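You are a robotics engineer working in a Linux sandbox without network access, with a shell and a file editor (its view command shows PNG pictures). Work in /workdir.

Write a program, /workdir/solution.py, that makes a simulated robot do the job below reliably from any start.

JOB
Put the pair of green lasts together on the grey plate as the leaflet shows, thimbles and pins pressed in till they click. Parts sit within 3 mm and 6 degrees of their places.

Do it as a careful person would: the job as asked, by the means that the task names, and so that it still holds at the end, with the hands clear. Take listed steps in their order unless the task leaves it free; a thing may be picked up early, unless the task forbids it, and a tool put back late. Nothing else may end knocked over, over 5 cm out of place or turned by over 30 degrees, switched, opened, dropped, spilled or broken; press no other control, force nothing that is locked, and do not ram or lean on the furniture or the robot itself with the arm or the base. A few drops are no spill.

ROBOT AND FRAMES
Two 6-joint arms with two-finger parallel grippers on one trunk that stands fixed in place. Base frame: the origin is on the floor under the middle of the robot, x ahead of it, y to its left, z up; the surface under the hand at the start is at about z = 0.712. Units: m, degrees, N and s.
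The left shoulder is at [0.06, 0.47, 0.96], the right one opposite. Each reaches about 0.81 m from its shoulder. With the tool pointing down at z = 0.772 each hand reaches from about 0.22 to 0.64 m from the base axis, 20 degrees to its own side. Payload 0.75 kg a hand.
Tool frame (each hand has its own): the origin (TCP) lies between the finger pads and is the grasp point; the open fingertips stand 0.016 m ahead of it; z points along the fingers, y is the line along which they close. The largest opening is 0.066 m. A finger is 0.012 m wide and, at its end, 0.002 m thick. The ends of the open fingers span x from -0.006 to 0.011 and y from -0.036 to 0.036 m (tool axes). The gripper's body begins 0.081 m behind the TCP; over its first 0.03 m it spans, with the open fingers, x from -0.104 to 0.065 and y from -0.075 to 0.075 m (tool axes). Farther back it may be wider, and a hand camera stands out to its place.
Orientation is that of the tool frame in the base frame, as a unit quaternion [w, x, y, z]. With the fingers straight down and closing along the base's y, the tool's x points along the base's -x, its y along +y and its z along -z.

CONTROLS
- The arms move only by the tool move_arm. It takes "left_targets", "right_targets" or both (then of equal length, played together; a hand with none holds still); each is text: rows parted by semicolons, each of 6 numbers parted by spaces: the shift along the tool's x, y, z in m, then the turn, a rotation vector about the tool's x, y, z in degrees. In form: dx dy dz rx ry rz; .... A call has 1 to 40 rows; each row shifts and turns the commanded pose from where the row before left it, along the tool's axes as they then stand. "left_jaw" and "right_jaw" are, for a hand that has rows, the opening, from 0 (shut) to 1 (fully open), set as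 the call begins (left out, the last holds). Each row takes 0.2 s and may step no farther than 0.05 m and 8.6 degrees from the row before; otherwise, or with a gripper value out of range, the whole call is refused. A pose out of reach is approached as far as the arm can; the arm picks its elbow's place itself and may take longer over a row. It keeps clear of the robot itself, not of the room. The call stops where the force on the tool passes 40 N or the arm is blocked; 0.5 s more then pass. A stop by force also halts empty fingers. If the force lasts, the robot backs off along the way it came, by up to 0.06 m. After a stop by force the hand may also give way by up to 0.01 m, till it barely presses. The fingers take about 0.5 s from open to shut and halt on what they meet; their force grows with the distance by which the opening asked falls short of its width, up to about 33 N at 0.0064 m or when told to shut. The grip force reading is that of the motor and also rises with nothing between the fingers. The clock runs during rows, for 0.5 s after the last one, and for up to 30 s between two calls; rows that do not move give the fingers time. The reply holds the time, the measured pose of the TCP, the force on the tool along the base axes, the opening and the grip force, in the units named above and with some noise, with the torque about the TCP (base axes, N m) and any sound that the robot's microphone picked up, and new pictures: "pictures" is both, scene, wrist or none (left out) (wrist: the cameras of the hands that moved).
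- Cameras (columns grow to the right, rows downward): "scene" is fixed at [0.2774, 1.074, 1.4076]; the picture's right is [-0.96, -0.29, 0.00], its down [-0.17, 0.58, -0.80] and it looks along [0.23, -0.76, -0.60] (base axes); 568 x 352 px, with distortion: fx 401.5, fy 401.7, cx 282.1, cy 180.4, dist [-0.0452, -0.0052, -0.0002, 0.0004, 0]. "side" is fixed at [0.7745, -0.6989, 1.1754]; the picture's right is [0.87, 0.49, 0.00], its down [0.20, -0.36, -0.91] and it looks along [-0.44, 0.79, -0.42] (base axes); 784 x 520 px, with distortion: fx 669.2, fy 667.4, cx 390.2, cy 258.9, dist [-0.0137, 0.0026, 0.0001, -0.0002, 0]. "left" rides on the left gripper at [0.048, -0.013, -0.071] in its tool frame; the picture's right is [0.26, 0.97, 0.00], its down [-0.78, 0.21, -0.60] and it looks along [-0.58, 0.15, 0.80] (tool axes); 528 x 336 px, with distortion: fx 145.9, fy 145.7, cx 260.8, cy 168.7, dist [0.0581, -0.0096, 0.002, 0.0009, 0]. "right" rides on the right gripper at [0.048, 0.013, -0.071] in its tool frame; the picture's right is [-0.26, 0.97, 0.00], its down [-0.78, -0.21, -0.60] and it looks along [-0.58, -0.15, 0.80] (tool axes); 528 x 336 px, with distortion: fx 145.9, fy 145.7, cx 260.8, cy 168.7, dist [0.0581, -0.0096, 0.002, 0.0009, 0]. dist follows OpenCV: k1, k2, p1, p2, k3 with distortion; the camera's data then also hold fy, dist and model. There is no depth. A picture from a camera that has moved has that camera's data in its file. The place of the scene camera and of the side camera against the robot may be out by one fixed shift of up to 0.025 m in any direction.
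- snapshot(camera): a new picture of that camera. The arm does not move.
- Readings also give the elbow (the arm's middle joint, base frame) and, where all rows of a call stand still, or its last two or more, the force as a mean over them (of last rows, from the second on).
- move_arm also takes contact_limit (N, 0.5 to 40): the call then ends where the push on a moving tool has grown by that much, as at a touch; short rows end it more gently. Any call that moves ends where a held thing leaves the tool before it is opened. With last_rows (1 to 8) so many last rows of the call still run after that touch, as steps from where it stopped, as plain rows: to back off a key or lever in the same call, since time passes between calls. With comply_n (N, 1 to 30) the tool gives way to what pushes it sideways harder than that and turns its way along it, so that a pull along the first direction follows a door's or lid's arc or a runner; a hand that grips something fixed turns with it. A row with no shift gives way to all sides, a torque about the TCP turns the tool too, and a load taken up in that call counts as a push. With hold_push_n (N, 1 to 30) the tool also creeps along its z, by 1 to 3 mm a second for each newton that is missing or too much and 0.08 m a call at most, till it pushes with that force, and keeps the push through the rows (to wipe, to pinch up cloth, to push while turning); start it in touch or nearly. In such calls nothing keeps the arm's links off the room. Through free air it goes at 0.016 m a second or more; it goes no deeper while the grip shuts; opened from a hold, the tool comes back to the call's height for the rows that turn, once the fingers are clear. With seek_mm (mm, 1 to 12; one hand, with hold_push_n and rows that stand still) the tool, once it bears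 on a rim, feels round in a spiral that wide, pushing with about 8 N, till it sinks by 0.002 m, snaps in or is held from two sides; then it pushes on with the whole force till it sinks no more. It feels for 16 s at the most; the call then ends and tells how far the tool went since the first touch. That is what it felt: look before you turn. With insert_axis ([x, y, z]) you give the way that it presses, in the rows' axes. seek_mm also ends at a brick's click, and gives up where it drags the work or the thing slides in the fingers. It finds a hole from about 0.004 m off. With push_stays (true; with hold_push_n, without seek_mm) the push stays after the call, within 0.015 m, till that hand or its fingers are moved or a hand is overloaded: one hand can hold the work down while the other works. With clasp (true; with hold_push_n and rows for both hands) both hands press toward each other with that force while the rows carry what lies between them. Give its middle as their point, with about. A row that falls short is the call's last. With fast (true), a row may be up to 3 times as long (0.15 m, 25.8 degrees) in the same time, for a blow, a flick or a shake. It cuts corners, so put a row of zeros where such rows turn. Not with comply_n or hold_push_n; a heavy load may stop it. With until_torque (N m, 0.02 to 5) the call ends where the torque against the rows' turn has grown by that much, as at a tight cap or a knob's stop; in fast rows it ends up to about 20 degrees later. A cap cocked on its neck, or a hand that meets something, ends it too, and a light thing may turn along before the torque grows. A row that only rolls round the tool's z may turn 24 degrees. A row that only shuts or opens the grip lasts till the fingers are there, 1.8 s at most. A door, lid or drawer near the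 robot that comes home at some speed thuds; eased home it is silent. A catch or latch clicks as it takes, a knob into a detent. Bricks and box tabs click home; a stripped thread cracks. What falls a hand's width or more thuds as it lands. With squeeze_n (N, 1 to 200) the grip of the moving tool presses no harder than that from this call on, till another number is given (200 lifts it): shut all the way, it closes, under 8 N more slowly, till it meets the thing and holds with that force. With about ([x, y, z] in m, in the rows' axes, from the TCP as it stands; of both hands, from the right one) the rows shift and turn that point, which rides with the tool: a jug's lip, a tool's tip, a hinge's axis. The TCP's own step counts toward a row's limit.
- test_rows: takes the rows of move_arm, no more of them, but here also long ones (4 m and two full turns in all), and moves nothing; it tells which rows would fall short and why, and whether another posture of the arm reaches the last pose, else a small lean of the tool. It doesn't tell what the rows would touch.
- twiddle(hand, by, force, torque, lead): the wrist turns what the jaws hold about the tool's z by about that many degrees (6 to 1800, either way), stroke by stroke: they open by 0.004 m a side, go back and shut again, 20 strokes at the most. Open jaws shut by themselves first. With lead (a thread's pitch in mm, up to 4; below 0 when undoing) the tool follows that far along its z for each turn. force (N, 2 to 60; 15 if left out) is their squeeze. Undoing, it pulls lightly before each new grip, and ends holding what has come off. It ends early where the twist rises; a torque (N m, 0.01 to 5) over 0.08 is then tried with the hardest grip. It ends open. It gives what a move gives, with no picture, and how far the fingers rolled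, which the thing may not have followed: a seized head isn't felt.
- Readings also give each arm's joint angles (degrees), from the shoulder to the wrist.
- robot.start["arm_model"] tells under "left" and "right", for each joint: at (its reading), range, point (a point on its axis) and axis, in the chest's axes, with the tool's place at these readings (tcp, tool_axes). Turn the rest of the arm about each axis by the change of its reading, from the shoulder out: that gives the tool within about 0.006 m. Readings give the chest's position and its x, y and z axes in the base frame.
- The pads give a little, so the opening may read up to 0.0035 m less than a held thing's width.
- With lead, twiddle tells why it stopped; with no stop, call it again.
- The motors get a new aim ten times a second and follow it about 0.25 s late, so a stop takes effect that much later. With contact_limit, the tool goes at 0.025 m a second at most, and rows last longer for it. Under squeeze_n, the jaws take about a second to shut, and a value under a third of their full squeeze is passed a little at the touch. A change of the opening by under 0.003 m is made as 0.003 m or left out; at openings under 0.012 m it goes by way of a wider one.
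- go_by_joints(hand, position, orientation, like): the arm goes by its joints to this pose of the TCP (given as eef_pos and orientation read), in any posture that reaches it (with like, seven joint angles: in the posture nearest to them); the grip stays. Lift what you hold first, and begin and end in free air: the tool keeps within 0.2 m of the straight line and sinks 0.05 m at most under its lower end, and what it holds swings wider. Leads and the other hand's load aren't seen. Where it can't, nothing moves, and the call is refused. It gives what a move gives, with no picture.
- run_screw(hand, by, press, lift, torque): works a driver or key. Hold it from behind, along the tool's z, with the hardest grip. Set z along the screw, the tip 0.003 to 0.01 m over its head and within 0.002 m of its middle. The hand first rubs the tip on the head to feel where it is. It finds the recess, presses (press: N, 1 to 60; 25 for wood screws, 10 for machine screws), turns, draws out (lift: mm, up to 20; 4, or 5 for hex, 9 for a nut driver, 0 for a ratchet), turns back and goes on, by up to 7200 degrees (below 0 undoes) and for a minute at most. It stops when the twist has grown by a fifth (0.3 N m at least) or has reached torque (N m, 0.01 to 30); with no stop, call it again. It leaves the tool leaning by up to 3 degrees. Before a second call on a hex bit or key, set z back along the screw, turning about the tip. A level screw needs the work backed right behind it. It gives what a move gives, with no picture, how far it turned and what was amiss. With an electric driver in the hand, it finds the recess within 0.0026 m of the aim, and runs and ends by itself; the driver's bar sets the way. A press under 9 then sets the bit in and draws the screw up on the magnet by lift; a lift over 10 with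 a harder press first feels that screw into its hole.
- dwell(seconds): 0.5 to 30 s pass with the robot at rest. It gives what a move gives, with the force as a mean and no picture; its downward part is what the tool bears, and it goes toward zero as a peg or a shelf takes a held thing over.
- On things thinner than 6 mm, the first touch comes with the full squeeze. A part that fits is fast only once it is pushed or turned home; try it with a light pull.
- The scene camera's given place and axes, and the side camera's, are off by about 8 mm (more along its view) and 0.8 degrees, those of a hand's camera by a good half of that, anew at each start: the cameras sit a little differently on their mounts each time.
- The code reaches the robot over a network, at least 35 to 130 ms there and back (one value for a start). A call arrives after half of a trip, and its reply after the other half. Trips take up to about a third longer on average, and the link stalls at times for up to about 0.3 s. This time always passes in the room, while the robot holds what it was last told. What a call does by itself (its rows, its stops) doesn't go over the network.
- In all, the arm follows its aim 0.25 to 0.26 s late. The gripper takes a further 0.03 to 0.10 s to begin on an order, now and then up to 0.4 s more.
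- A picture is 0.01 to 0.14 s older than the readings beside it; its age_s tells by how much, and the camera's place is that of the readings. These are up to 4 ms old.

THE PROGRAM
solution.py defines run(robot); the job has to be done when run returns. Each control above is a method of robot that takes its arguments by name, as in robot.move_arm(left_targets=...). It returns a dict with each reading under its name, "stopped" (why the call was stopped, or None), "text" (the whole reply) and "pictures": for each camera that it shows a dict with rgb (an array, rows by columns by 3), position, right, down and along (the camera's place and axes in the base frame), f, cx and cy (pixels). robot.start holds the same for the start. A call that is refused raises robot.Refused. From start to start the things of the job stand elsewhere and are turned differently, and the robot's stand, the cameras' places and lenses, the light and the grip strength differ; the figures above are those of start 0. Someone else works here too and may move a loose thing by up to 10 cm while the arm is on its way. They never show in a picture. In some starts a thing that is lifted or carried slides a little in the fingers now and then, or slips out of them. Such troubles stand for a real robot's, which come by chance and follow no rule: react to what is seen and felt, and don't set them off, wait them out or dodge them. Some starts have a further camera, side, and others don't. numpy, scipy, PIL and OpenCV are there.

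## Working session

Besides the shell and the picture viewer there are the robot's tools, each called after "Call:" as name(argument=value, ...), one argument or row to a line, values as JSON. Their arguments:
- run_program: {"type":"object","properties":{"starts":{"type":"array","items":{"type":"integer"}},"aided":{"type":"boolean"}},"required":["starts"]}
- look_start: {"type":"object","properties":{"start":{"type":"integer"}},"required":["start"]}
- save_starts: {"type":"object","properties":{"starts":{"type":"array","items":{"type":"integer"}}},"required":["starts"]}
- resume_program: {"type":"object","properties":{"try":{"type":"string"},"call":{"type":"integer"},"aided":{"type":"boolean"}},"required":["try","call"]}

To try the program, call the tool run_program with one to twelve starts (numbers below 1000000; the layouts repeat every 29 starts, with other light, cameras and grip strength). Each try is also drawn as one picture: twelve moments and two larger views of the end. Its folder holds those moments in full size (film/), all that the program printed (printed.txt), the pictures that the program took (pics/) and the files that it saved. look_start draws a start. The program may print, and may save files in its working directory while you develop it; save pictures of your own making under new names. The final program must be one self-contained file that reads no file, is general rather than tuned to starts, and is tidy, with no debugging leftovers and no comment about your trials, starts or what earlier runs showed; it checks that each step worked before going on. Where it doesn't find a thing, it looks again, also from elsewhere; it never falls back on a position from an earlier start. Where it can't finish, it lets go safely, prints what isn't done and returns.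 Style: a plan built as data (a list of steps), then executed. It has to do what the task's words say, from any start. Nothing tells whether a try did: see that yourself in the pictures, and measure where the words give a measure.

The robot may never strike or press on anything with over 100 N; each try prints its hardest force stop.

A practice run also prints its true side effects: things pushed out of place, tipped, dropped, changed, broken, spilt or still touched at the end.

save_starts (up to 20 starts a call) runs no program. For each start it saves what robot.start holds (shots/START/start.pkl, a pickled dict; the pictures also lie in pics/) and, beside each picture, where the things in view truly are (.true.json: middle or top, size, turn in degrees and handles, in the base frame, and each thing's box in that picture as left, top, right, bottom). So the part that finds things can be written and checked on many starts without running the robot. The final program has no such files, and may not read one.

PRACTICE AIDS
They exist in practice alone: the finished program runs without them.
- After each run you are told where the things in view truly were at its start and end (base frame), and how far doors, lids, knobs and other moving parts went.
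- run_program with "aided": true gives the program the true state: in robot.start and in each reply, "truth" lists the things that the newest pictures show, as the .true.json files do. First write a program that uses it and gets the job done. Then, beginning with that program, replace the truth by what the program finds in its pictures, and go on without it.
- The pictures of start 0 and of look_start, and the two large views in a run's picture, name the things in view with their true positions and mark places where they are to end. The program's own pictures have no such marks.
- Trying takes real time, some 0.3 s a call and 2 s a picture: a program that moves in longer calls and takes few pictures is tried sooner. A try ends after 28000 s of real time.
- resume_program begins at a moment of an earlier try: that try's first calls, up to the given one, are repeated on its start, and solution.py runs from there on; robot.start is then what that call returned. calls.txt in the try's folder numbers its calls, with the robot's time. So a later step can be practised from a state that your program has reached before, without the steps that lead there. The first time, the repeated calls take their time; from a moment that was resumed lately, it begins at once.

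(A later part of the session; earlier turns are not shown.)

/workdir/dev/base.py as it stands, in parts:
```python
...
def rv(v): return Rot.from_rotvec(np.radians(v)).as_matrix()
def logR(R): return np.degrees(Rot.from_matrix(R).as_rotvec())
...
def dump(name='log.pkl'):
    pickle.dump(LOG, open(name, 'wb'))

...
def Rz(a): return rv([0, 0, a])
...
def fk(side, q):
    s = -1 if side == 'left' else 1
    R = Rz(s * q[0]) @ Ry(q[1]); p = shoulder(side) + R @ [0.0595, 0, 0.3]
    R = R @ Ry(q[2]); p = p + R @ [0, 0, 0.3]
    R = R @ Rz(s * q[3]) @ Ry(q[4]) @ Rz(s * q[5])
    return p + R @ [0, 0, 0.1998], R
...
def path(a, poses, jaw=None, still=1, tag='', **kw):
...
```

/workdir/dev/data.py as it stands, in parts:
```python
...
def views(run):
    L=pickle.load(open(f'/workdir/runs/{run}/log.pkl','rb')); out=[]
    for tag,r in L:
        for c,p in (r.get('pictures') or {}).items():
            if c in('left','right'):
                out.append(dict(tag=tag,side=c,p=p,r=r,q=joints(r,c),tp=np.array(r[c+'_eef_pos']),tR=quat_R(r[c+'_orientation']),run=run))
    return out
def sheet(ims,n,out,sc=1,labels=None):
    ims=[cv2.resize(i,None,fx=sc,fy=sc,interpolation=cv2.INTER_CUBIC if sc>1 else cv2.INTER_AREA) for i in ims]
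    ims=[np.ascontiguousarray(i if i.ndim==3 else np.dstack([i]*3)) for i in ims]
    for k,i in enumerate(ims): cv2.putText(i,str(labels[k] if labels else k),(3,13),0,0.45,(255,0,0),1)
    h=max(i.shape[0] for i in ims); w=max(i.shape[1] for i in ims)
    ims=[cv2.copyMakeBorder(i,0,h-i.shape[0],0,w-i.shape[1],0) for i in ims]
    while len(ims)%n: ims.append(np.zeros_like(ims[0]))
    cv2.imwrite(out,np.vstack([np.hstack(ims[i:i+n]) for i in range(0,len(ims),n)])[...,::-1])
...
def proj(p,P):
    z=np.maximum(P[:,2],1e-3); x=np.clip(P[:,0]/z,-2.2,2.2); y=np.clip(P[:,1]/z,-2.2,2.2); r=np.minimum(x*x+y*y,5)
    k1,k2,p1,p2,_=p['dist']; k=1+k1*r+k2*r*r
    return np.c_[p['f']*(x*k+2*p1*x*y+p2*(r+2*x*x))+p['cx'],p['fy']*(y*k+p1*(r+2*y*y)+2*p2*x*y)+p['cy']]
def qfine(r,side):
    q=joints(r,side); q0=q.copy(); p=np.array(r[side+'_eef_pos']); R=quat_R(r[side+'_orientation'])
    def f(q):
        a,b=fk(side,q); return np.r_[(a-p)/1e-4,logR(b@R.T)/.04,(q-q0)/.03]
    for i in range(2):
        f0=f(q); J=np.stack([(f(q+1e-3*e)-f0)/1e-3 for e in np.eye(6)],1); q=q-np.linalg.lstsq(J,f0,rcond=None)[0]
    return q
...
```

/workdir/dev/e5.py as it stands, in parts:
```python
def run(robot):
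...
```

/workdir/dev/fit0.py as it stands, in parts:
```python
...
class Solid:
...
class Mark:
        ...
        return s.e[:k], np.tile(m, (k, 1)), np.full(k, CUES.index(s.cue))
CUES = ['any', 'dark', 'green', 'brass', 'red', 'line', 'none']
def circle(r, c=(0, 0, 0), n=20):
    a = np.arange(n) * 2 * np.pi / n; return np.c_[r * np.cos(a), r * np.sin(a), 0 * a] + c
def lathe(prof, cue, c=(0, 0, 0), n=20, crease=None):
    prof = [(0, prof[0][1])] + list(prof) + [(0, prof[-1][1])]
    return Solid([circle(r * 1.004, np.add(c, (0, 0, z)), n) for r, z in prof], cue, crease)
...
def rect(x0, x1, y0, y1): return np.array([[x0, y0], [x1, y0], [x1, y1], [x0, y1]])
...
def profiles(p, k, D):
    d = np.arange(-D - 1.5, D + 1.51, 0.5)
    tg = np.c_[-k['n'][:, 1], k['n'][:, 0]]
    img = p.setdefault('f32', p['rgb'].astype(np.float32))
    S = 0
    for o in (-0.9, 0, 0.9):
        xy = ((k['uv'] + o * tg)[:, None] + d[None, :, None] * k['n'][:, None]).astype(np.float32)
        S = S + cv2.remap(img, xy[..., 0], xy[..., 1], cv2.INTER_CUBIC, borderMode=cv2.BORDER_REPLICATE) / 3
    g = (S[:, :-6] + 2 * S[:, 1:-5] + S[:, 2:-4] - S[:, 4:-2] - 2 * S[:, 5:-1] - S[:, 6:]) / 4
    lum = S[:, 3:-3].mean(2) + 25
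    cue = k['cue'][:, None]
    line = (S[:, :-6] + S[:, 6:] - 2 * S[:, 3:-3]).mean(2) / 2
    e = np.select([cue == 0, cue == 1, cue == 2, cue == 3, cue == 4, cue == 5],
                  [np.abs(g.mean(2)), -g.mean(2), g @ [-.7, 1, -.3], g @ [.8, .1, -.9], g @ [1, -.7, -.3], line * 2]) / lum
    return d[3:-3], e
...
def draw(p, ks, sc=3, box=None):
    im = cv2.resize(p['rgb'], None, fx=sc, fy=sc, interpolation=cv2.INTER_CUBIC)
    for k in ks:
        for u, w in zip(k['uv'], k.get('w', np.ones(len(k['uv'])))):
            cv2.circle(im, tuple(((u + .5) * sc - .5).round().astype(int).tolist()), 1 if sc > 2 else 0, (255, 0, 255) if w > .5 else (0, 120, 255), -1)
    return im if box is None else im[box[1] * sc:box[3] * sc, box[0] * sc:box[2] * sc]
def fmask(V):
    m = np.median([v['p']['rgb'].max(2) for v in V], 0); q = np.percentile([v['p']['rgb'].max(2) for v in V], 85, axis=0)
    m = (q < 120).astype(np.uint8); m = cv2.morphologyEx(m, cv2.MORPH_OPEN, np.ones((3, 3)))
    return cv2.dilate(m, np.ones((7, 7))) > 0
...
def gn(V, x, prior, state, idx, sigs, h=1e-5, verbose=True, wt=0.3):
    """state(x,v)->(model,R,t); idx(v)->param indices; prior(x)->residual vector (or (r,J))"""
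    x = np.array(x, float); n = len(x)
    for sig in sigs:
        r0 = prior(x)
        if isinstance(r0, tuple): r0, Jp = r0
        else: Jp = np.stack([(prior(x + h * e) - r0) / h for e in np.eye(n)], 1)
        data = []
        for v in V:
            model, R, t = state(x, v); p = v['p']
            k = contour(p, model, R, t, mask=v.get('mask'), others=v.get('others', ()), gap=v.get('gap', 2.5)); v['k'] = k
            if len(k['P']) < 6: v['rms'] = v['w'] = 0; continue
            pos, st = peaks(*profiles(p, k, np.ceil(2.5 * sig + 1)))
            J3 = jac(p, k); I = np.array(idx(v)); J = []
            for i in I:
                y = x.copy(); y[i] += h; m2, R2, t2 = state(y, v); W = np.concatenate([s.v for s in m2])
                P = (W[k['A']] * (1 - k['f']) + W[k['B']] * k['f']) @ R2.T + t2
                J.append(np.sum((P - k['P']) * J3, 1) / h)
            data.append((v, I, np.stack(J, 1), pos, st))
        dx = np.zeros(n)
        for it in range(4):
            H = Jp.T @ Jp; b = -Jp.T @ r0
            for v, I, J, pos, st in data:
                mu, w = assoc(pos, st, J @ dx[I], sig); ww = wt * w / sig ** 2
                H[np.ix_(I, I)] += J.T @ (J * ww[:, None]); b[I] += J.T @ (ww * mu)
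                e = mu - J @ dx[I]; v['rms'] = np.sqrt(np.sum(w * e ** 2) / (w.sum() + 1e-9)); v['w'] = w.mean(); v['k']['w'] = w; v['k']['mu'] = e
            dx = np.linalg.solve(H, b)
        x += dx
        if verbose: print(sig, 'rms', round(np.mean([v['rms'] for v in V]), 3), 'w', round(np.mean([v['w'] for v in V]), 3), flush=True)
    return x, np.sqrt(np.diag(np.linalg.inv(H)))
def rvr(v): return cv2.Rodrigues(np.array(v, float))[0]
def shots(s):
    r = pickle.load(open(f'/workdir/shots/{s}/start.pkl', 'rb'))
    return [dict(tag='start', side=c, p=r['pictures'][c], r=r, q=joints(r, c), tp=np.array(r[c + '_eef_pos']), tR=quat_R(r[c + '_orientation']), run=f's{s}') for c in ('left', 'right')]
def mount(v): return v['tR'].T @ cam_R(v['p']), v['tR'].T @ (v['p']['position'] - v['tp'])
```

View /workdir/tmp/a.png

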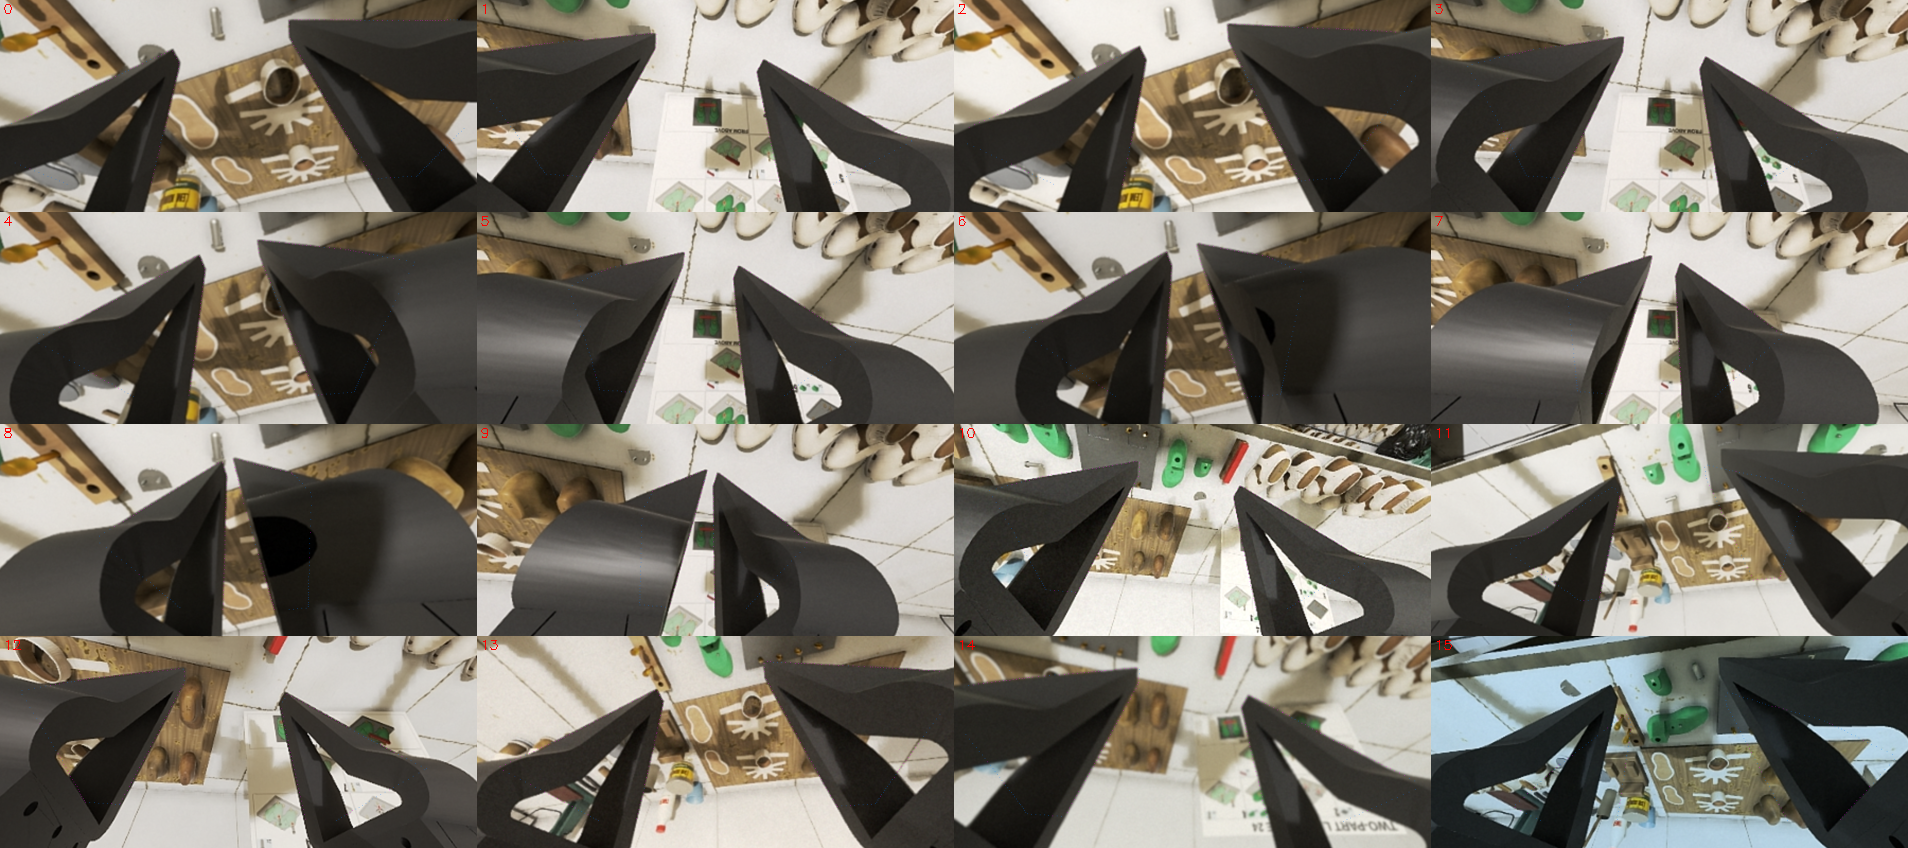

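```bash
cd /workdir; python3 - <<'E'
import re
s=open('dev/fit0.py').read()
s=s.replace("1 if sc > 2 else 0, (255, 0, 255) if w > .5 else (0, 120, 255)","1 if sc > 1 else 0, (255, 0, 255) if w > .5 else (0, 160, 255)")
s=s.replace("gap=v.get('gap', 2.5)); v['k'] = k","gap=v.get('gap', 2.5))\n            if 'keep' in v: m = v['keep'](k); k = {a: b[m] for a, b in k.items()}\n            v['k'] = k")
open('dev/fit0.py','w').write(s)
E
cat > tmp/finger.py <<'E'
import sys; sys.path.insert(0,'dev')
from fit0 import *
from functools import lru_cache
np.set_printoptions(precision=2)
ZS=np.array([16,-12,-50])*1e-3
N=13
@lru_cache(400)
def finger(th,o):
    a=np.array(th[:12]).reshape(3,4); zs=ZS.copy(); zs[0]=th[12]; out=[]
    for s in(-1,1):
        rings=[np.c_[rect(x0,x1,s*(o/2+y0),s*(o/2+y1)),[z]*4] for (x0,x1,y0,y1),z in zip(a,zs)]
        rings=[np.tile(rings[0].mean(0),(4,1))]+rings+[np.tile(rings[-1].mean(0),(4,1))]
        out.append(Solid(rings,'dark'))
    return out
th0=np.r_[np.array([[-4,6,0,2],[-11,11,2,10],[-22,21,5,20]]).ravel(),16]*1e-3
if __name__=='__main__':
  V=[v for v in views('007_start11') if v['tag']=='jaw' and v['r'][v['side']+'_opening']>.003]
  for v in V: v['g']=0+(v['side']=='right'); v['o']=v['r'][v['side']+'_opening']
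  G=[mount(V[1]),mount(V[0])]
  for s in range(29):
    if s==11: continue
    for v in shots(s): v['g']=len(G); v['o']=.066; G.append(mount(v)); V.append(v)
  x=np.r_[th0,np.zeros(6*len(G))]
  def state(x,v):
    d=x[N+6*v['g']:][:6]; mR,mp=G[v['g']]; R=(rvr(d[3:])@mR).T
    return finger(tuple(x[:N]),v['o']),R,-R@(mp+d[:3])
  for v in V: v['gap']=3; v['keep']=lambda k:(k['X'][:,2]>-.048)&((k['X'][:,2]>-.02)|(k['X'][:,0]<0))
  sg=np.r_[[.003]*12,.003,np.tile([.003]*3+[.008]*3,len(G))]; x0=x.copy()
  prior=lambda x:((x-x0)/sg,np.diag(1/sg))
  pose=lambda v:list(range(N+6*v['g'],N+6+6*v['g']))
  x,s=gn(V,x,prior,state,lambda v:list(range(N))+pose(v),(14,12,10,8,6,5,5,4,3,2,2,1.5,1.5,1,1,1,.7,.7))
  print(x[:12].reshape(3,4)*1e3,x[12]*1e3,s[:N+6]*1e3)
  d=x[N:].reshape(-1,6)*[1e3,1e3,1e3,57.3,57.3,57.3]; print(d[:8],d.mean(0),d.std(0)); print(np.array([v['w'] for v in V]))
  M=np.array([np.r_[g[1]*1e3,logR(g[0]@G[i%2][0].T)] for i,g in enumerate(G)]); print(M[::2].mean(0),M[::2].std(0),(M+d)[::2].mean(0),(M+d)[::2].std(0)); print(M[1::2].mean(0),M[1::2].std(0),(M+d)[1::2].mean(0),(M+d)[1::2].std(0))
  pickle.dump((x,G),open('tmp/finger.pkl','wb'))
  sheet([draw(v['p'],[v['k']],2,(100,100,430,290)) for v in V[:12]],3,'tmp/a.png',.9)
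E
time python3 tmp/finger.py
```

```text
14 rms 3.949 w 0.879
12 rms 3.123 w 0.873
10 rms 2.398 w 0.87
8 rms 1.897 w 0.87
6 rms 1.39 w 0.864
5 rms 1.13 w 0.86
5 rms 1.121 w 0.86
4 rms 0.916 w 0.856
3 rms 0.689 w 0.849
2 rms 0.483 w 0.843
2 rms 0.484 w 0.844
1.5 rms 0.404 w 0.839
1.5 rms 0.4 w 0.839
1 rms 0.323 w 0.831
1 rms 0.323 w 0.831
1 rms 0.324 w 0.83
0.7 rms 0.277 w 0.82
0.7 rms 0.277 w 0.82
[[ -0.83   8.45   0.49   2.41]
 [-10.95  14.43   3.09  14.07]
 [-24.22  22.92   6.67  26.94]] 16.352907146789633 [0.42 0.4  0.09 0.25 0.43 0.4  0.08 0.33 0.43 0.65 0.09 1.54 0.47 0.41 0.23 0.51 2.08 3.43 2.16]
[[ 2.35  0.77  3.04  0.31  0.64 -0.04]
 [-6.06 -0.63  3.87 -0.69 -0.22 -0.6 ]
 [ 6.88 -2.65  0.06 -0.1   0.1   0.  ]
 [-1.08 -1.82 -2.43 -0.34  0.23  0.2 ]
 [ 4.71 -3.22 -4.02 -0.24  0.02 -0.28]
 [-1.96  1.02 -0.8   0.19  0.01  0.37]
 [-0.42 -3.02  5.61  0.1   0.69  0.04]
 [-3.3   0.39 -1.91  0.17 -0.09  0.18]] [-0.15 -0.45 -0.1  -0.06 -0.   -0.02] [3.88 3.41 3.95 0.26 0.25 0.32]
[0.75 0.81 0.74 0.83 0.79 0.86 0.78 0.85 0.85 0.84 0.85 0.84 0.85 0.83 0.82 0.82 0.81 0.79 0.83 0.83 0.84 0.84 0.85 0.83 0.86 0.84 0.83 0.77 0.84 0.83 0.85
 0.84 0.79 0.79 0.78 0.84 0.8  0.82 0.83 0.81 0.73 0.82 0.84 0.83 0.86 0.82 0.77 0.81 0.85 0.81 0.82 0.82 0.83 0.8  0.81 0.79 0.83 0.77 0.86 0.81 0.85 0.84
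 0.83 0.84 0.83 0.83]
[ 47.18 -11.8  -71.69   0.07  -0.07  -0.12] [0.42 0.18 0.4  0.06 0.06 0.06] [ 48.2  -12.87 -70.88   0.04  -0.02  -0.26] [3.04 3.33 3.81 0.26 0.28 0.32]
[ 48.29  12.42 -70.38   0.03  -0.01  -0.11] [0.2  0.17 0.18 0.05 0.07 0.06] [ 46.98  12.59 -71.38  -0.06  -0.07  -0.  ] [4.08 3.38 3.76 0.23 0.22 0.25]
real	0m6.737s
user	0m8.979s
sys	0m0.183s
```

View /workdir/tmp/a.png

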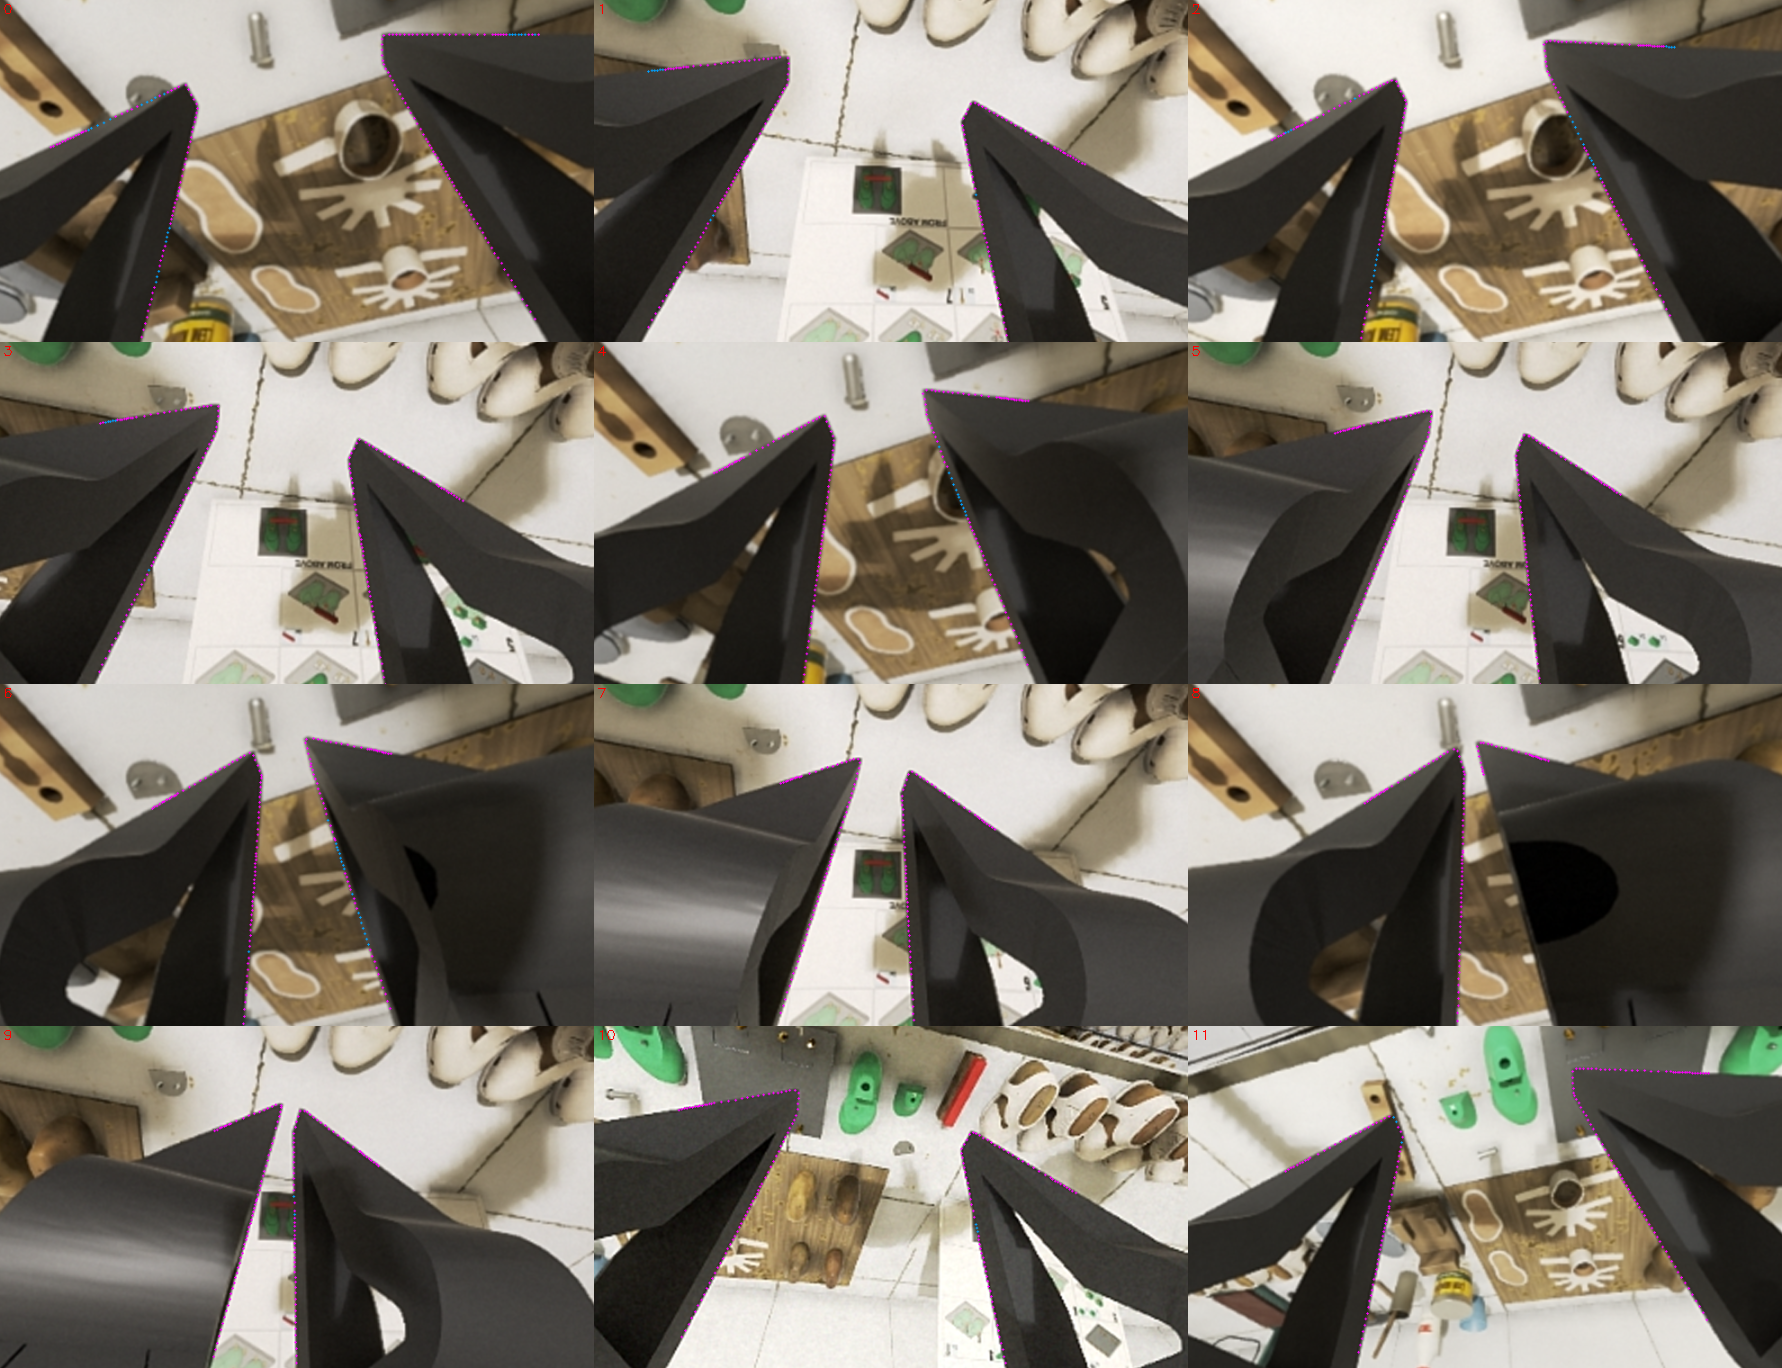

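```bash
cd /workdir; python3 tmp/kin.py | grep -A1 '^start'; python3 - <<'E'
import sys; sys.path.insert(0,'dev')
from fit0 import *
th,VV,PP=pickle.load(open('tmp/plate2.pkl','rb')); print(th*1e3)
L=pickle.load(open('runs/006_start11/log.pkl','rb'))
print(L[0][1].keys()); print(L[0][1]['arm_model']['left']); print(L[5][1]['text'])
E
```

```text
start11 left 0 off [ 0.52 -0.41  0.35 -2.   -0.01 -0.07] cam [ 2.24  0.82  5.56  0.23  0.21 -0.07] comp [0. 0. 0. 0. 0. 0.] 
   rms [1.5  2.28 1.12 0.44 0.47 0.2 ]
--
start11 left 1 off [ 0.52  0.21 -0.85 -2.04 -0.4  -0.04] cam [ 1.65  0.76  4.5   0.2   0.14 -0.06] comp [-0.   -0.08  0.47  0.78 -0.95 -0.01] 
   rms [1.33 2.27 0.96 0.45 0.43 0.19]
start11 right 0 off [-0.78 -0.58  0.84  3.97 -1.77  1.56] cam [-5.76 -0.71  0.71 -0.57 -0.73  0.07] comp [0. 0. 0. 0. 0. 0.] 
   rms [2.39 1.52 3.5  0.4  0.34 0.19]
--
start11 right 1 off [-0.83 -2.41  2.79  3.97 -1.32  1.51] cam [-5.33 -0.66  3.21 -0.57 -0.89  0.05] comp [-0.    0.19 -0.65  1.33  2.09  0.07] 
   rms [2.26 1.61 2.45 0.47 0.27 0.23]
start0 left 0 off [-0.2   0.36 -0.44 -0.47  1.46 -0.27] cam [ 6.31 -1.24 -0.59 -0.01 -0.37 -0.04] comp [0. 0. 0. 0. 0. 0.] 
   rms [1.58 1.8  2.04 0.22 0.4  0.33]
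--
start0 left 1 off [-0.18 -0.9   1.75 -0.53  1.55 -0.27] cam [ 6.36 -0.99 -0.15 -0.14 -0.32 -0.05] comp [-0.    0.15 -0.72 -0.09  0.23  0.  ] 
   rms [1.67 1.54 0.89 0.3  0.51 0.31]
start0 right 0 off [ 0.12  0.22 -0.6  -0.59  0.87  1.99] cam [ 1.13 -3.03 -3.64 -0.43 -0.03  0.19] comp [0. 0. 0. 0. 0. 0.] 
   rms [0.45 1.04 0.78 0.25 0.11 0.17]
--
start0 right 1 off [ 0.13  0.31  0.02 -0.64  0.96  1.99] cam [ 1.49 -3.25 -3.63 -0.43  0.15  0.2 ] comp [-0.   -0.01 -0.23 -0.98 -0.06 -0.06] 
   rms [0.21 0.83 0.75 0.2  0.08 0.14]
[ 12.6172 -69.9418  25.1172  61.4754  72.6463  18.5675  69.521   56.5024   3.7759   2.5777  26.2678 -66.8652 -34.4398  22.7235  63.9327 -69.8669]
dict_keys(['stopped', 'text', 'time', 'left_eef_pos', 'left_orientation', 'left_ft_force', 'left_wrist_torque', 'left_opening', 'left_grip_force', 'left_joint angles', 'left_elbow', 'right_eef_pos', 'right_orientation', 'right_ft_force', 'right_wrist_torque', 'right_opening', 'right_grip_force', 'right_joint angles', 'right_elbow', 'chest position', 'chest axes', 'truth', 'pictures', 'arm_model'])
{'at': [43.84, 20.5, 0.01, 76.94, 0.02, 83.44, 43.77], 'range': [[-175.0, 175.0], [-104.0, 70.0], [0.0, 0.0], [2.0, 178.0], [-175.0, 175.0], [-105.0, 126.0], [-175.0, 175.0]], 'point': [[0.06, 0.47, -0.0481], [0.06, 0.47, 0.0], [0.06, 0.47, 0.0], [0.176, 0.3586, 0.2602], [0.319, 0.2212, 0.2343], [0.3906, 0.1526, 0.2213], [0.3894, 0.1536, 0.1166]], 'axis': [[0.0, 0.0, -1.0], [0.6926, 0.7213, 0.0], [0.0, 0.0, 0.0], [0.6926, 0.7213, 0.0], [-0.7152, 0.6868, 0.1295], [0.6926, 0.7213, -0.0004], [0.0113, -0.0103, 0.9999]], 'slides': [False, False, False, False, False, False, False], 'tcp': [0.3884, 0.1546, 0.0216], 'tool_axes': [[-0.9999, 0.0003, 0.0105], [0.0005, 0.9999, 0.0103], [-0.0105, 0.0103, -0.9999]]}
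time: 24.9
left_eef_pos: [0.3687, 0.0991, 0.8132]
left_orientation: [0.304, 0.646, 0.637, -0.292]
left_ft_force: [1.5, -1.0, 2.4]
left_wrist_torque: [-0.09, 0.06, -0.1]
left_opening: 0.066
left_grip_force: 0.1
left_joint angles: [35.5, 30.7, 0.0, 114.3, 89.8, 38.1, -132.8]
left_elbow: [0.226, 0.3519, 1.1878]
right_eef_pos: [0.3496, -0.3984, 0.9475]
right_orientation: [-0.006, 0.002, 1.0, 0.003]
right_ft_force: [5.9, 2.6, 0.3]
right_wrist_torque: [-0.07, 0.17, -0.01]
right_opening: 0.066
right_grip_force: 0.1
right_joint angles: [13.6, -6.6, 0.0, 119.7, 0.5, 67.6, 13.5]
right_elbow: [0.0841, -0.464, 1.2649]
left joints allow a turn about the tool's z of: [40.0, -300.0]
chest position: [0.0001, 0.0, 0.9601]
chest axes: [[1.0, 0.0, 0.0], [0.0, 1.0, 0.0], [0.0, 0.0, 1.0]]
```

```bash
cd /workdir; cat > dev/cams.py <<'E'
from fit0 import *
from scipy.optimize import least_squares
import os
FING=np.array([[-.83,8.45,.49,2.41,16.35],[-10.95,14.43,3.09,14.07,-12],[-24.22,22.92,6.67,26.94,-50]])*1e-3
def fingers(o):
    out=[]
    for s in(-1,1):
        rings=[np.c_[rect(x0,x1,s*(o/2+y0),s*(o/2+y1)),[z]*4] for x0,x1,y0,y1,z in FING]
        out.append(Solid([np.tile(rings[0].mean(0),(4,1))]+rings+[np.tile(rings[-1].mean(0),(4,1))],'dark'))
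    return out
def calibrated(run):
    f=f'/workdir/tmp/cal_{run}.pkl'; V=views(run)
    for i,v in enumerate(V): v['i']=i
    if not os.path.exists(f):
        th,VV,PP=pickle.load(open('/workdir/tmp/plate2.pkl','rb')); fx,G=pickle.load(open('/workdir/tmp/finger.pkl','rb')); st=int(run.split('start')[1]); out={}
        for side in('left','right'):
            g={11:0,0:2}[st]+(side=='right'); d=fx[13+6*g:][:6]; mR,mp=rvr(d[3:])@G[g][0],G[g][1]+d[:3]
            D=[(qfine(v['r'],side),v['c']-R.T@t,R.T) for v,(R,t) in zip(VV,PP) if v['side']==side and v['run'].endswith(f'start{st}') and v['tag']!='start']
            def cam(x,q):
                p,R=fk(side,q+x[:6]); return p+R@(mp+x[6:9]*1e-3),R@rv(x[9:12])@mR
            def res(x):
                return np.r_[np.ravel([np.r_[(cam(x,q)[0]-pc)*1e3,logR(cam(x,q)[1]@Rc.T)*3] for q,pc,Rc in D]),x[:6]*.2,x[6:9]*1,x[9:12]*3]
            r=least_squares(res,np.zeros(12),loss='soft_l1'); e=r.fun[:6*len(D)].reshape(-1,6)/[1,1,1,3,3,3]; print(run,side,r.x.round(2),np.sqrt((e**2).mean(0)).round(2))
            for v in V:
                if v['side']==side: out[v['i']]=cam(r.x,qfine(v['r'],side))+(mR,mp)
        pickle.dump(out,open(f,'wb'))
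    out=pickle.load(open(f,'rb')); M={s:fmask([v for v in V if v['side']==s]) for s in('left','right')}
    for v in V: v['pc'],v['Rc'],v['mR'],v['mp']=out[v['i']]; v['mask']=M[v['side']]
    return V
def truth(v,name,near=None):
    c=[t for t in v['r']['truth'] if t['name']==name]
    if near is not None: c.sort(key=lambda t:np.linalg.norm(np.array(t['centre'][:2])-near))
    return c[0] if c else None
def ortho_obj(v,c,yaw,x0,x1,y0,y1,z,res=.00025):
    X,Y=np.meshgrid(np.arange(x0,x1,res),np.arange(y1,y0,-res))
    P=np.stack([X,Y,np.full_like(X,z)],-1).reshape(-1,3)@Rz(yaw).T+[c[0],c[1],.712]
    uv=proj(v['p'],(P-v['pc'])@v['Rc']).reshape(*X.shape,2).astype(np.float32)
    im=cv2.remap(v['p']['rgb'],uv[...,0],uv[...,1],cv2.INTER_CUBIC)
    for x in np.arange(np.ceil(x0*100),x1*100)/100: cv2.line(im,(int((x-x0)/res),0),(int((x-x0)/res),im.shape[0] if abs(x)<1e-6 else 8),(255,0,0))
    for y in np.arange(np.ceil(y0*100),y1*100)/100: cv2.line(im,(0,int((y1-y)/res)),(im.shape[1] if abs(y)<1e-6 else 8,int((y1-y)/res)),(255,0,0))
    return im
E
cat > tmp/t.py <<'E'
import sys; sys.path.insert(0,'dev')
from cams import *
V=calibrated('006_start11'); V0=calibrated('005_start0')
ims=[];lab=[]
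for z in(.063,.032,.01):
  for i in(14,20,22):
    ims.append(ortho_obj(V[i],(.365,.175),2,-.08,.08,-.04,.04,z)); lab.append(f'{i} {z}')
sheet(ims,3,'tmp/a.png',1,lab)
E
python3 tmp/t.py
```

```text
006_start11 left [ 0.56 -0.22  0.19 -2.06  0.09  0.04 -0.08  0.13  1.35 -0.02 -0.49 -0.01] [1.27 1.38 0.9  0.36 0.41 0.18]
006_start11 right [-0.83 -0.89  1.1   4.07 -1.82  2.1   0.45 -0.34 -1.18  0.1  -0.5   0.04] [1.49 1.09 0.7  0.23 0.28 0.15]
005_start0 left [-0.2   0.11 -0.17 -0.51  1.29 -0.24  0.07  0.69  0.61  0.04 -0.54 -0.06] [1.17 0.6  0.95 0.2  0.32 0.27]
005_start0 right [ 0.09  0.21 -0.4  -0.51  0.66  1.67  0.36 -0.7  -0.88 -0.18 -0.36  0.07] [0.5  1.09 0.78 0.3  0.18 0.08]
```

View /workdir/tmp/a.png

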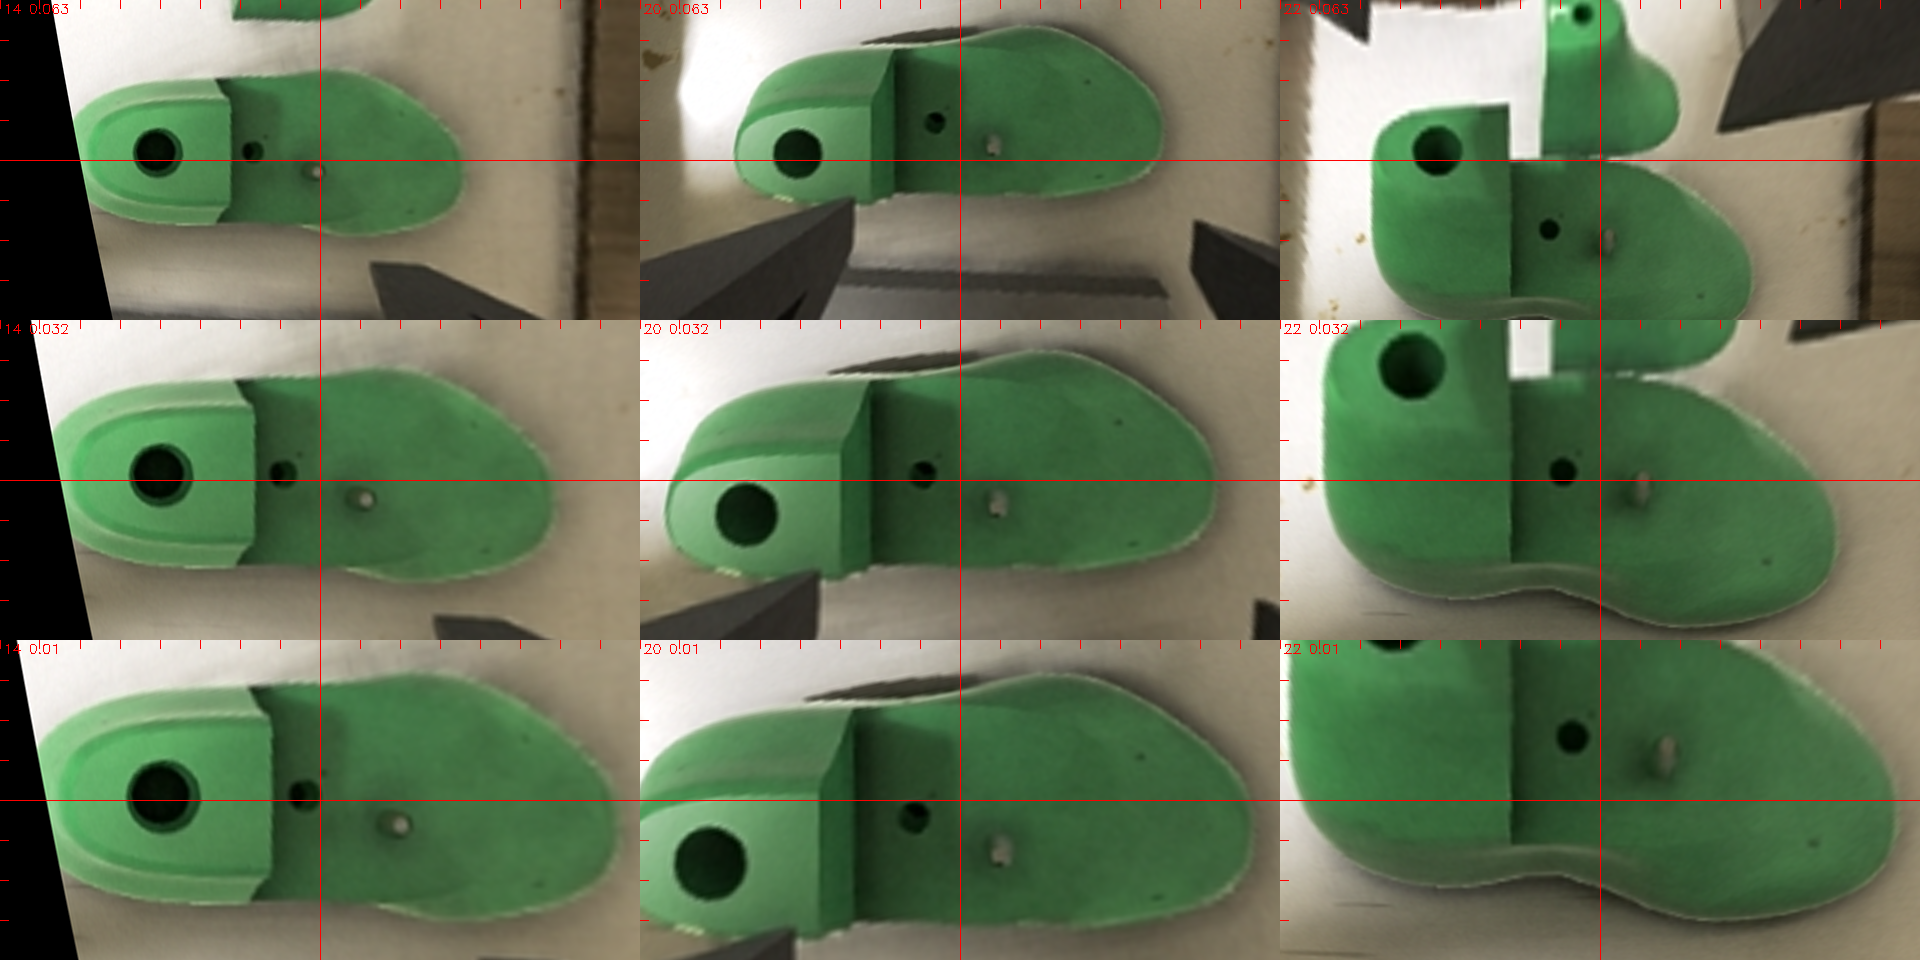

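```bash
cd /workdir; cat > tmp/last.py <<'E'
import sys; sys.path.insert(0,'dev')
from cams import *
from functools import lru_cache
np.set_printoptions(precision=1,linewidth=200)
ZL=np.array([0,3,8,15,21,27,32,38,46,55,63])*1e-3; NR=len(ZL); NP=10; K=NR*NP
def ring(a,z,lo=-np.pi,hi=np.pi,n=40,closed=True):
    f=np.linspace(lo,hi,n,endpoint=not closed); k=np.arange(1,6)
    return np.c_[(a[0]+a[1])/2+(a[1]-a[0])/2*np.cos(f),np.sin(np.outer(f,k))@a[2:7]+np.cos(np.outer(f,k[:3]-1))@a[7:10],np.full(n,z)]
def capped(r): return [np.tile(r[0].mean(0),(len(r[0]),1))]+r+[np.tile(r[-1].mean(0),(len(r[0]),1))]
@lru_cache(2000)
def last(th,part,s):
    th=np.array(th); A=th[:K].reshape(NR,NP); cut,zs,zt,bx,by,br,hx,hy,hr,dx,dy,dr,dh,hr2=th[K:K+14]
    Z=ZL.copy(); Z[6]=zs; Z[-1]=zt; S=np.array([1,s,1])
    fc=[np.arccos((2*cut-a[0]-a[1])/(a[1]-a[0])) for a in A]
    if part=='body':
        return [Solid(np.array(capped([ring(a,z) for a,z in zip(A[:7],Z)]))*S,'green'),
            Solid(np.array(capped([ring(A[i],Z[i],fc[i],2*np.pi-fc[i],20,False) for i in range(6,NR)]))*S,'green'),
            Mark(circle(br,(bx,s*by,zt)),'dark'),Mark(circle(hr,(hx,s*hy,zs)),'dark'),lathe([(dr,zs),(dr,zs+dh-.001),(dr*.6,zs+dh)],'steel',(dx,s*dy,0),10)]
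    return [Solid(np.array(capped([ring(A[i],Z[i],-fc[i],fc[i],22,False) for i in range(6,NR)]))*S,'green'),Mark(circle(hr2,(hx,s*hy,zt)),'dark')]
A0=np.array([[-68,55,22,3,3,0,0,0,-1,0],[-71,68,25,3,3,0,0,0,-1,0],[-72.5,72.5,26,3,4,0,0,0,-1,0],[-72,70,26,3,4,0,0,0,-1,0],[-71,62,25,3,3,0,0,0,-1,0],[-69,50,24,2,3,0,0,0,-1,0],[-67,39.5,23,1,2,0,0,0,-1,0],[-65,25,21,1,2,0,0,0,-1,0],[-62,14,18,0,2,0,0,1,-1,0],[-59,6,15,0,1,0,0,1,0,0],[-56,2,12.5,0,1,0,0,1.5,0,0]])
th0=np.r_[A0.ravel(),-22.5,32,63,-40.7,2,6.2,-9.3,1.8,3.5,10,-4,2,7,3.5]*1e-3; N=len(th0)
if __name__=='__main__':
  V1=calibrated('006_start11'); V0=calibrated('005_start0'); V=[]; O=[]; C=[]
  for W,cmap in((V1,{}),(V0,{})):
    for name,part,s in(('left last body','body',1),('right last body','body',-1),('left instep block','block',1),('right instep block','block',-1)):
      objs={}
      for v in W:
        if v['tag'] in('start','leaf'): continue
        if 'truth' in v['r']: t=truth(v,name)
        else: t=[t for t in __import__('json').load(open('shots/0/pics/000_scene.true.json'))['things'] if t['name']==name][0]
        if t is None: continue
        c=np.array(t['centre']); Pc=(c-v['pc'])@v['Rc']; uv=proj(v['p'],Pc[None])[0]
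        if Pc[2]<.03 or np.linalg.norm(Pc)>(.2 if part=='body' else .16) or not(60<uv[0]<468 and 25<uv[1]<150): continue
        key=tuple(c[:2])
        if key not in objs:
            o=c[:2]-(Rz(t['yaw'])@[.0085,0,0])[:2]*(part=='block'); objs[key]=len(O); O.append((np.r_[o,.712],t['yaw'],part))
        if 'cam' not in v: v['cam']=len(C); C.append(v)
        V.append(dict(v,part=part,s=s,o=objs[key]))
  print(len(V),len(O),len(C))
  x=np.r_[th0,np.zeros(3*len(O)+6*len(C))]; M=N+3*len(O)
  def state(x,v):
    c,yaw,part=O[v['o']]; e=x[N+3*v['o']:][:3]; d=x[M+6*v['cam']:][:6]
    Ro=rvr([0,0,np.radians(yaw)+e[2]]); c=c+[e[0],e[1],-x[K+1]*(part=='block')]
    R=(rvr(d[3:])@v['Rc']).T
    return last(tuple(x[:N]),part,v['s']),R@Ro,R@(c-v['pc']-d[:3])
  sg=np.r_[np.tile([.006,.01,.006,.003,.003,.001,.001,.003,.003,.002],NR),.002,.002,.0003,[.002]*11,np.ravel([[.0005,.0005,.006] if o[2]=='body' else [.002,.002,.01] for o in O]),np.tile([.0015]*3+[.006]*3,len(C))]; x0=x.copy()
  reg=[]
  for j in range(NP):
    for i in range(1,NR-1):
        r=np.zeros(len(x)); h1,h2=ZL[i]-ZL[i-1],ZL[i+1]-ZL[i]; r[[(i-1)*NP+j,i*NP+j,(i+1)*NP+j]]=np.array([h2,-h1-h2,h1])/(h1+h2)/(.003 if j==1 else .001 if j in(0,2) else .0004); reg.append(r)
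  reg=np.array(reg)
  prior=lambda x:(np.r_[(x-x0)/sg,reg@x],np.r_[np.diag(1/sg),reg])
  idx=lambda v:list(range(N))+list(range(N+3*v['o'],N+3*v['o']+3))+list(range(M+6*v['cam'],M+6*v['cam']+6))
  x,s=gn(V,x,prior,state,idx,(7,6,5,4,3,3,2,2,1.5,1.5,1,1,1,.8,.8,.8),wt=1)
  print(x[:K].reshape(NR,NP)*1e3); np.set_printoptions(precision=2); print(x[K:N]*1e3,'\n',s[K:N]*1e3); print(x[N:M].reshape(-1,3)*[1e3,1e3,57.3]); print((x[M:].reshape(-1,6)*[1e3,1e3,1e3,57.3,57.3,57.3]).std(0))
  pickle.dump((x[:N],[(v['run'],v['i'],x[M+6*v['cam']:][:6]) for v in C]),open('tmp/last.pkl','wb'))
  ims=[]
  for c in C:
    if c['tag'] in('lbody','rbody','lblock'): ims.append(draw(c['p'],[v['k'] for v in V if v['cam']==c['cam']],2,(130,0,400,170)))
  sheet(ims[:16],4,'tmp/a.png',.88)
E
python3 - <<'E'
s=open('/workdir/dev/fit0.py').read()
s=s.replace("'line', 'none']","'line', 'none', 'steel']").replace("cue == 4, cue == 5]","cue == 4, cue == 5, cue == 7]").replace("line * 2])","line * 2, -g @ [-.7, 1, -.3]])")
open('/workdir/dev/fit0.py','w').write(s)
E
time python3 tmp/last.py
```

```text
51 7 45
7 rms 1.978 w 0.771
6 rms 1.66 w 0.77
5 rms 1.392 w 0.764
4 rms 1.141 w 0.757
3 rms 0.889 w 0.749
3 rms 0.88 w 0.748
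2 rms 0.701 w 0.736
2 rms 0.698 w 0.736
1.5 rms 0.623 w 0.724
1.5 rms 0.62 w 0.724
1 rms 0.532 w 0.699
1 rms 0.523 w 0.701
1 rms 0.523 w 0.702
0.8 rms 0.485 w 0.684
0.8 rms 0.481 w 0.684
0.8 rms 0.481 w 0.683
[[-67.8  55.6  24.    3.8   3.1  -0.5  -2.6   0.6  -0.2  -2.3]
 [-71.1  61.4  26.5   3.8   3.5  -1.6  -1.6   1.   -2.3  -3.2]
 [-72.3  72.8  27.    3.6   3.5  -2.    0.4   0.5  -3.8  -3.8]
 [-72.5  70.2  26.    4.2   3.2  -3.3   0.9  -0.   -3.8  -3.2]
 [-72.7  63.8  25.4   3.3   3.2  -2.7   0.5   0.3  -3.1  -3.1]
 [-71.4  51.2  25.3   1.6   2.9  -1.5   0.1   0.8  -1.6  -2.1]
 [-70.1  37.   25.6   0.3   2.9  -0.1  -0.    0.9  -0.3  -0.9]
 [-67.9  25.2  24.2  -0.1   2.6   0.3   0.2   0.8   0.2  -0.2]
 [-64.6  13.7  20.1  -0.    2.2   0.3   0.2   0.8  -0.   -0.3]
 [-61.3   6.9  16.6  -0.1   2.    0.1   0.1   0.9   0.1  -0.3]
 [-57.2   3.4  13.2   0.1   1.1   0.1   0.    1.   -0.    0.1]]
[-22.41  32.85  63.45 -40.76   1.35   5.64  -9.67   1.32   2.93   8.69  -4.74   2.55   6.56   3.12] 
 [0.33 0.09 0.11 0.34 0.33 0.03 0.33 0.33 0.05 0.33 0.33 0.05 0.15 0.07]
[[-0.04  0.25 -0.2 ]
 [ 0.49  0.8   0.22]
 [-1.32  0.5   0.76]
 [-0.69  0.22  0.55]
 [-0.71  0.58  0.4 ]
 [-0.04  0.24  0.01]
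 [-1.8  -0.18  0.12]]
[1.07 0.94 1.17 0.29 0.34 0.2 ]
real	0m19.543s
user	0m22.011s
sys	0m0.459s
```

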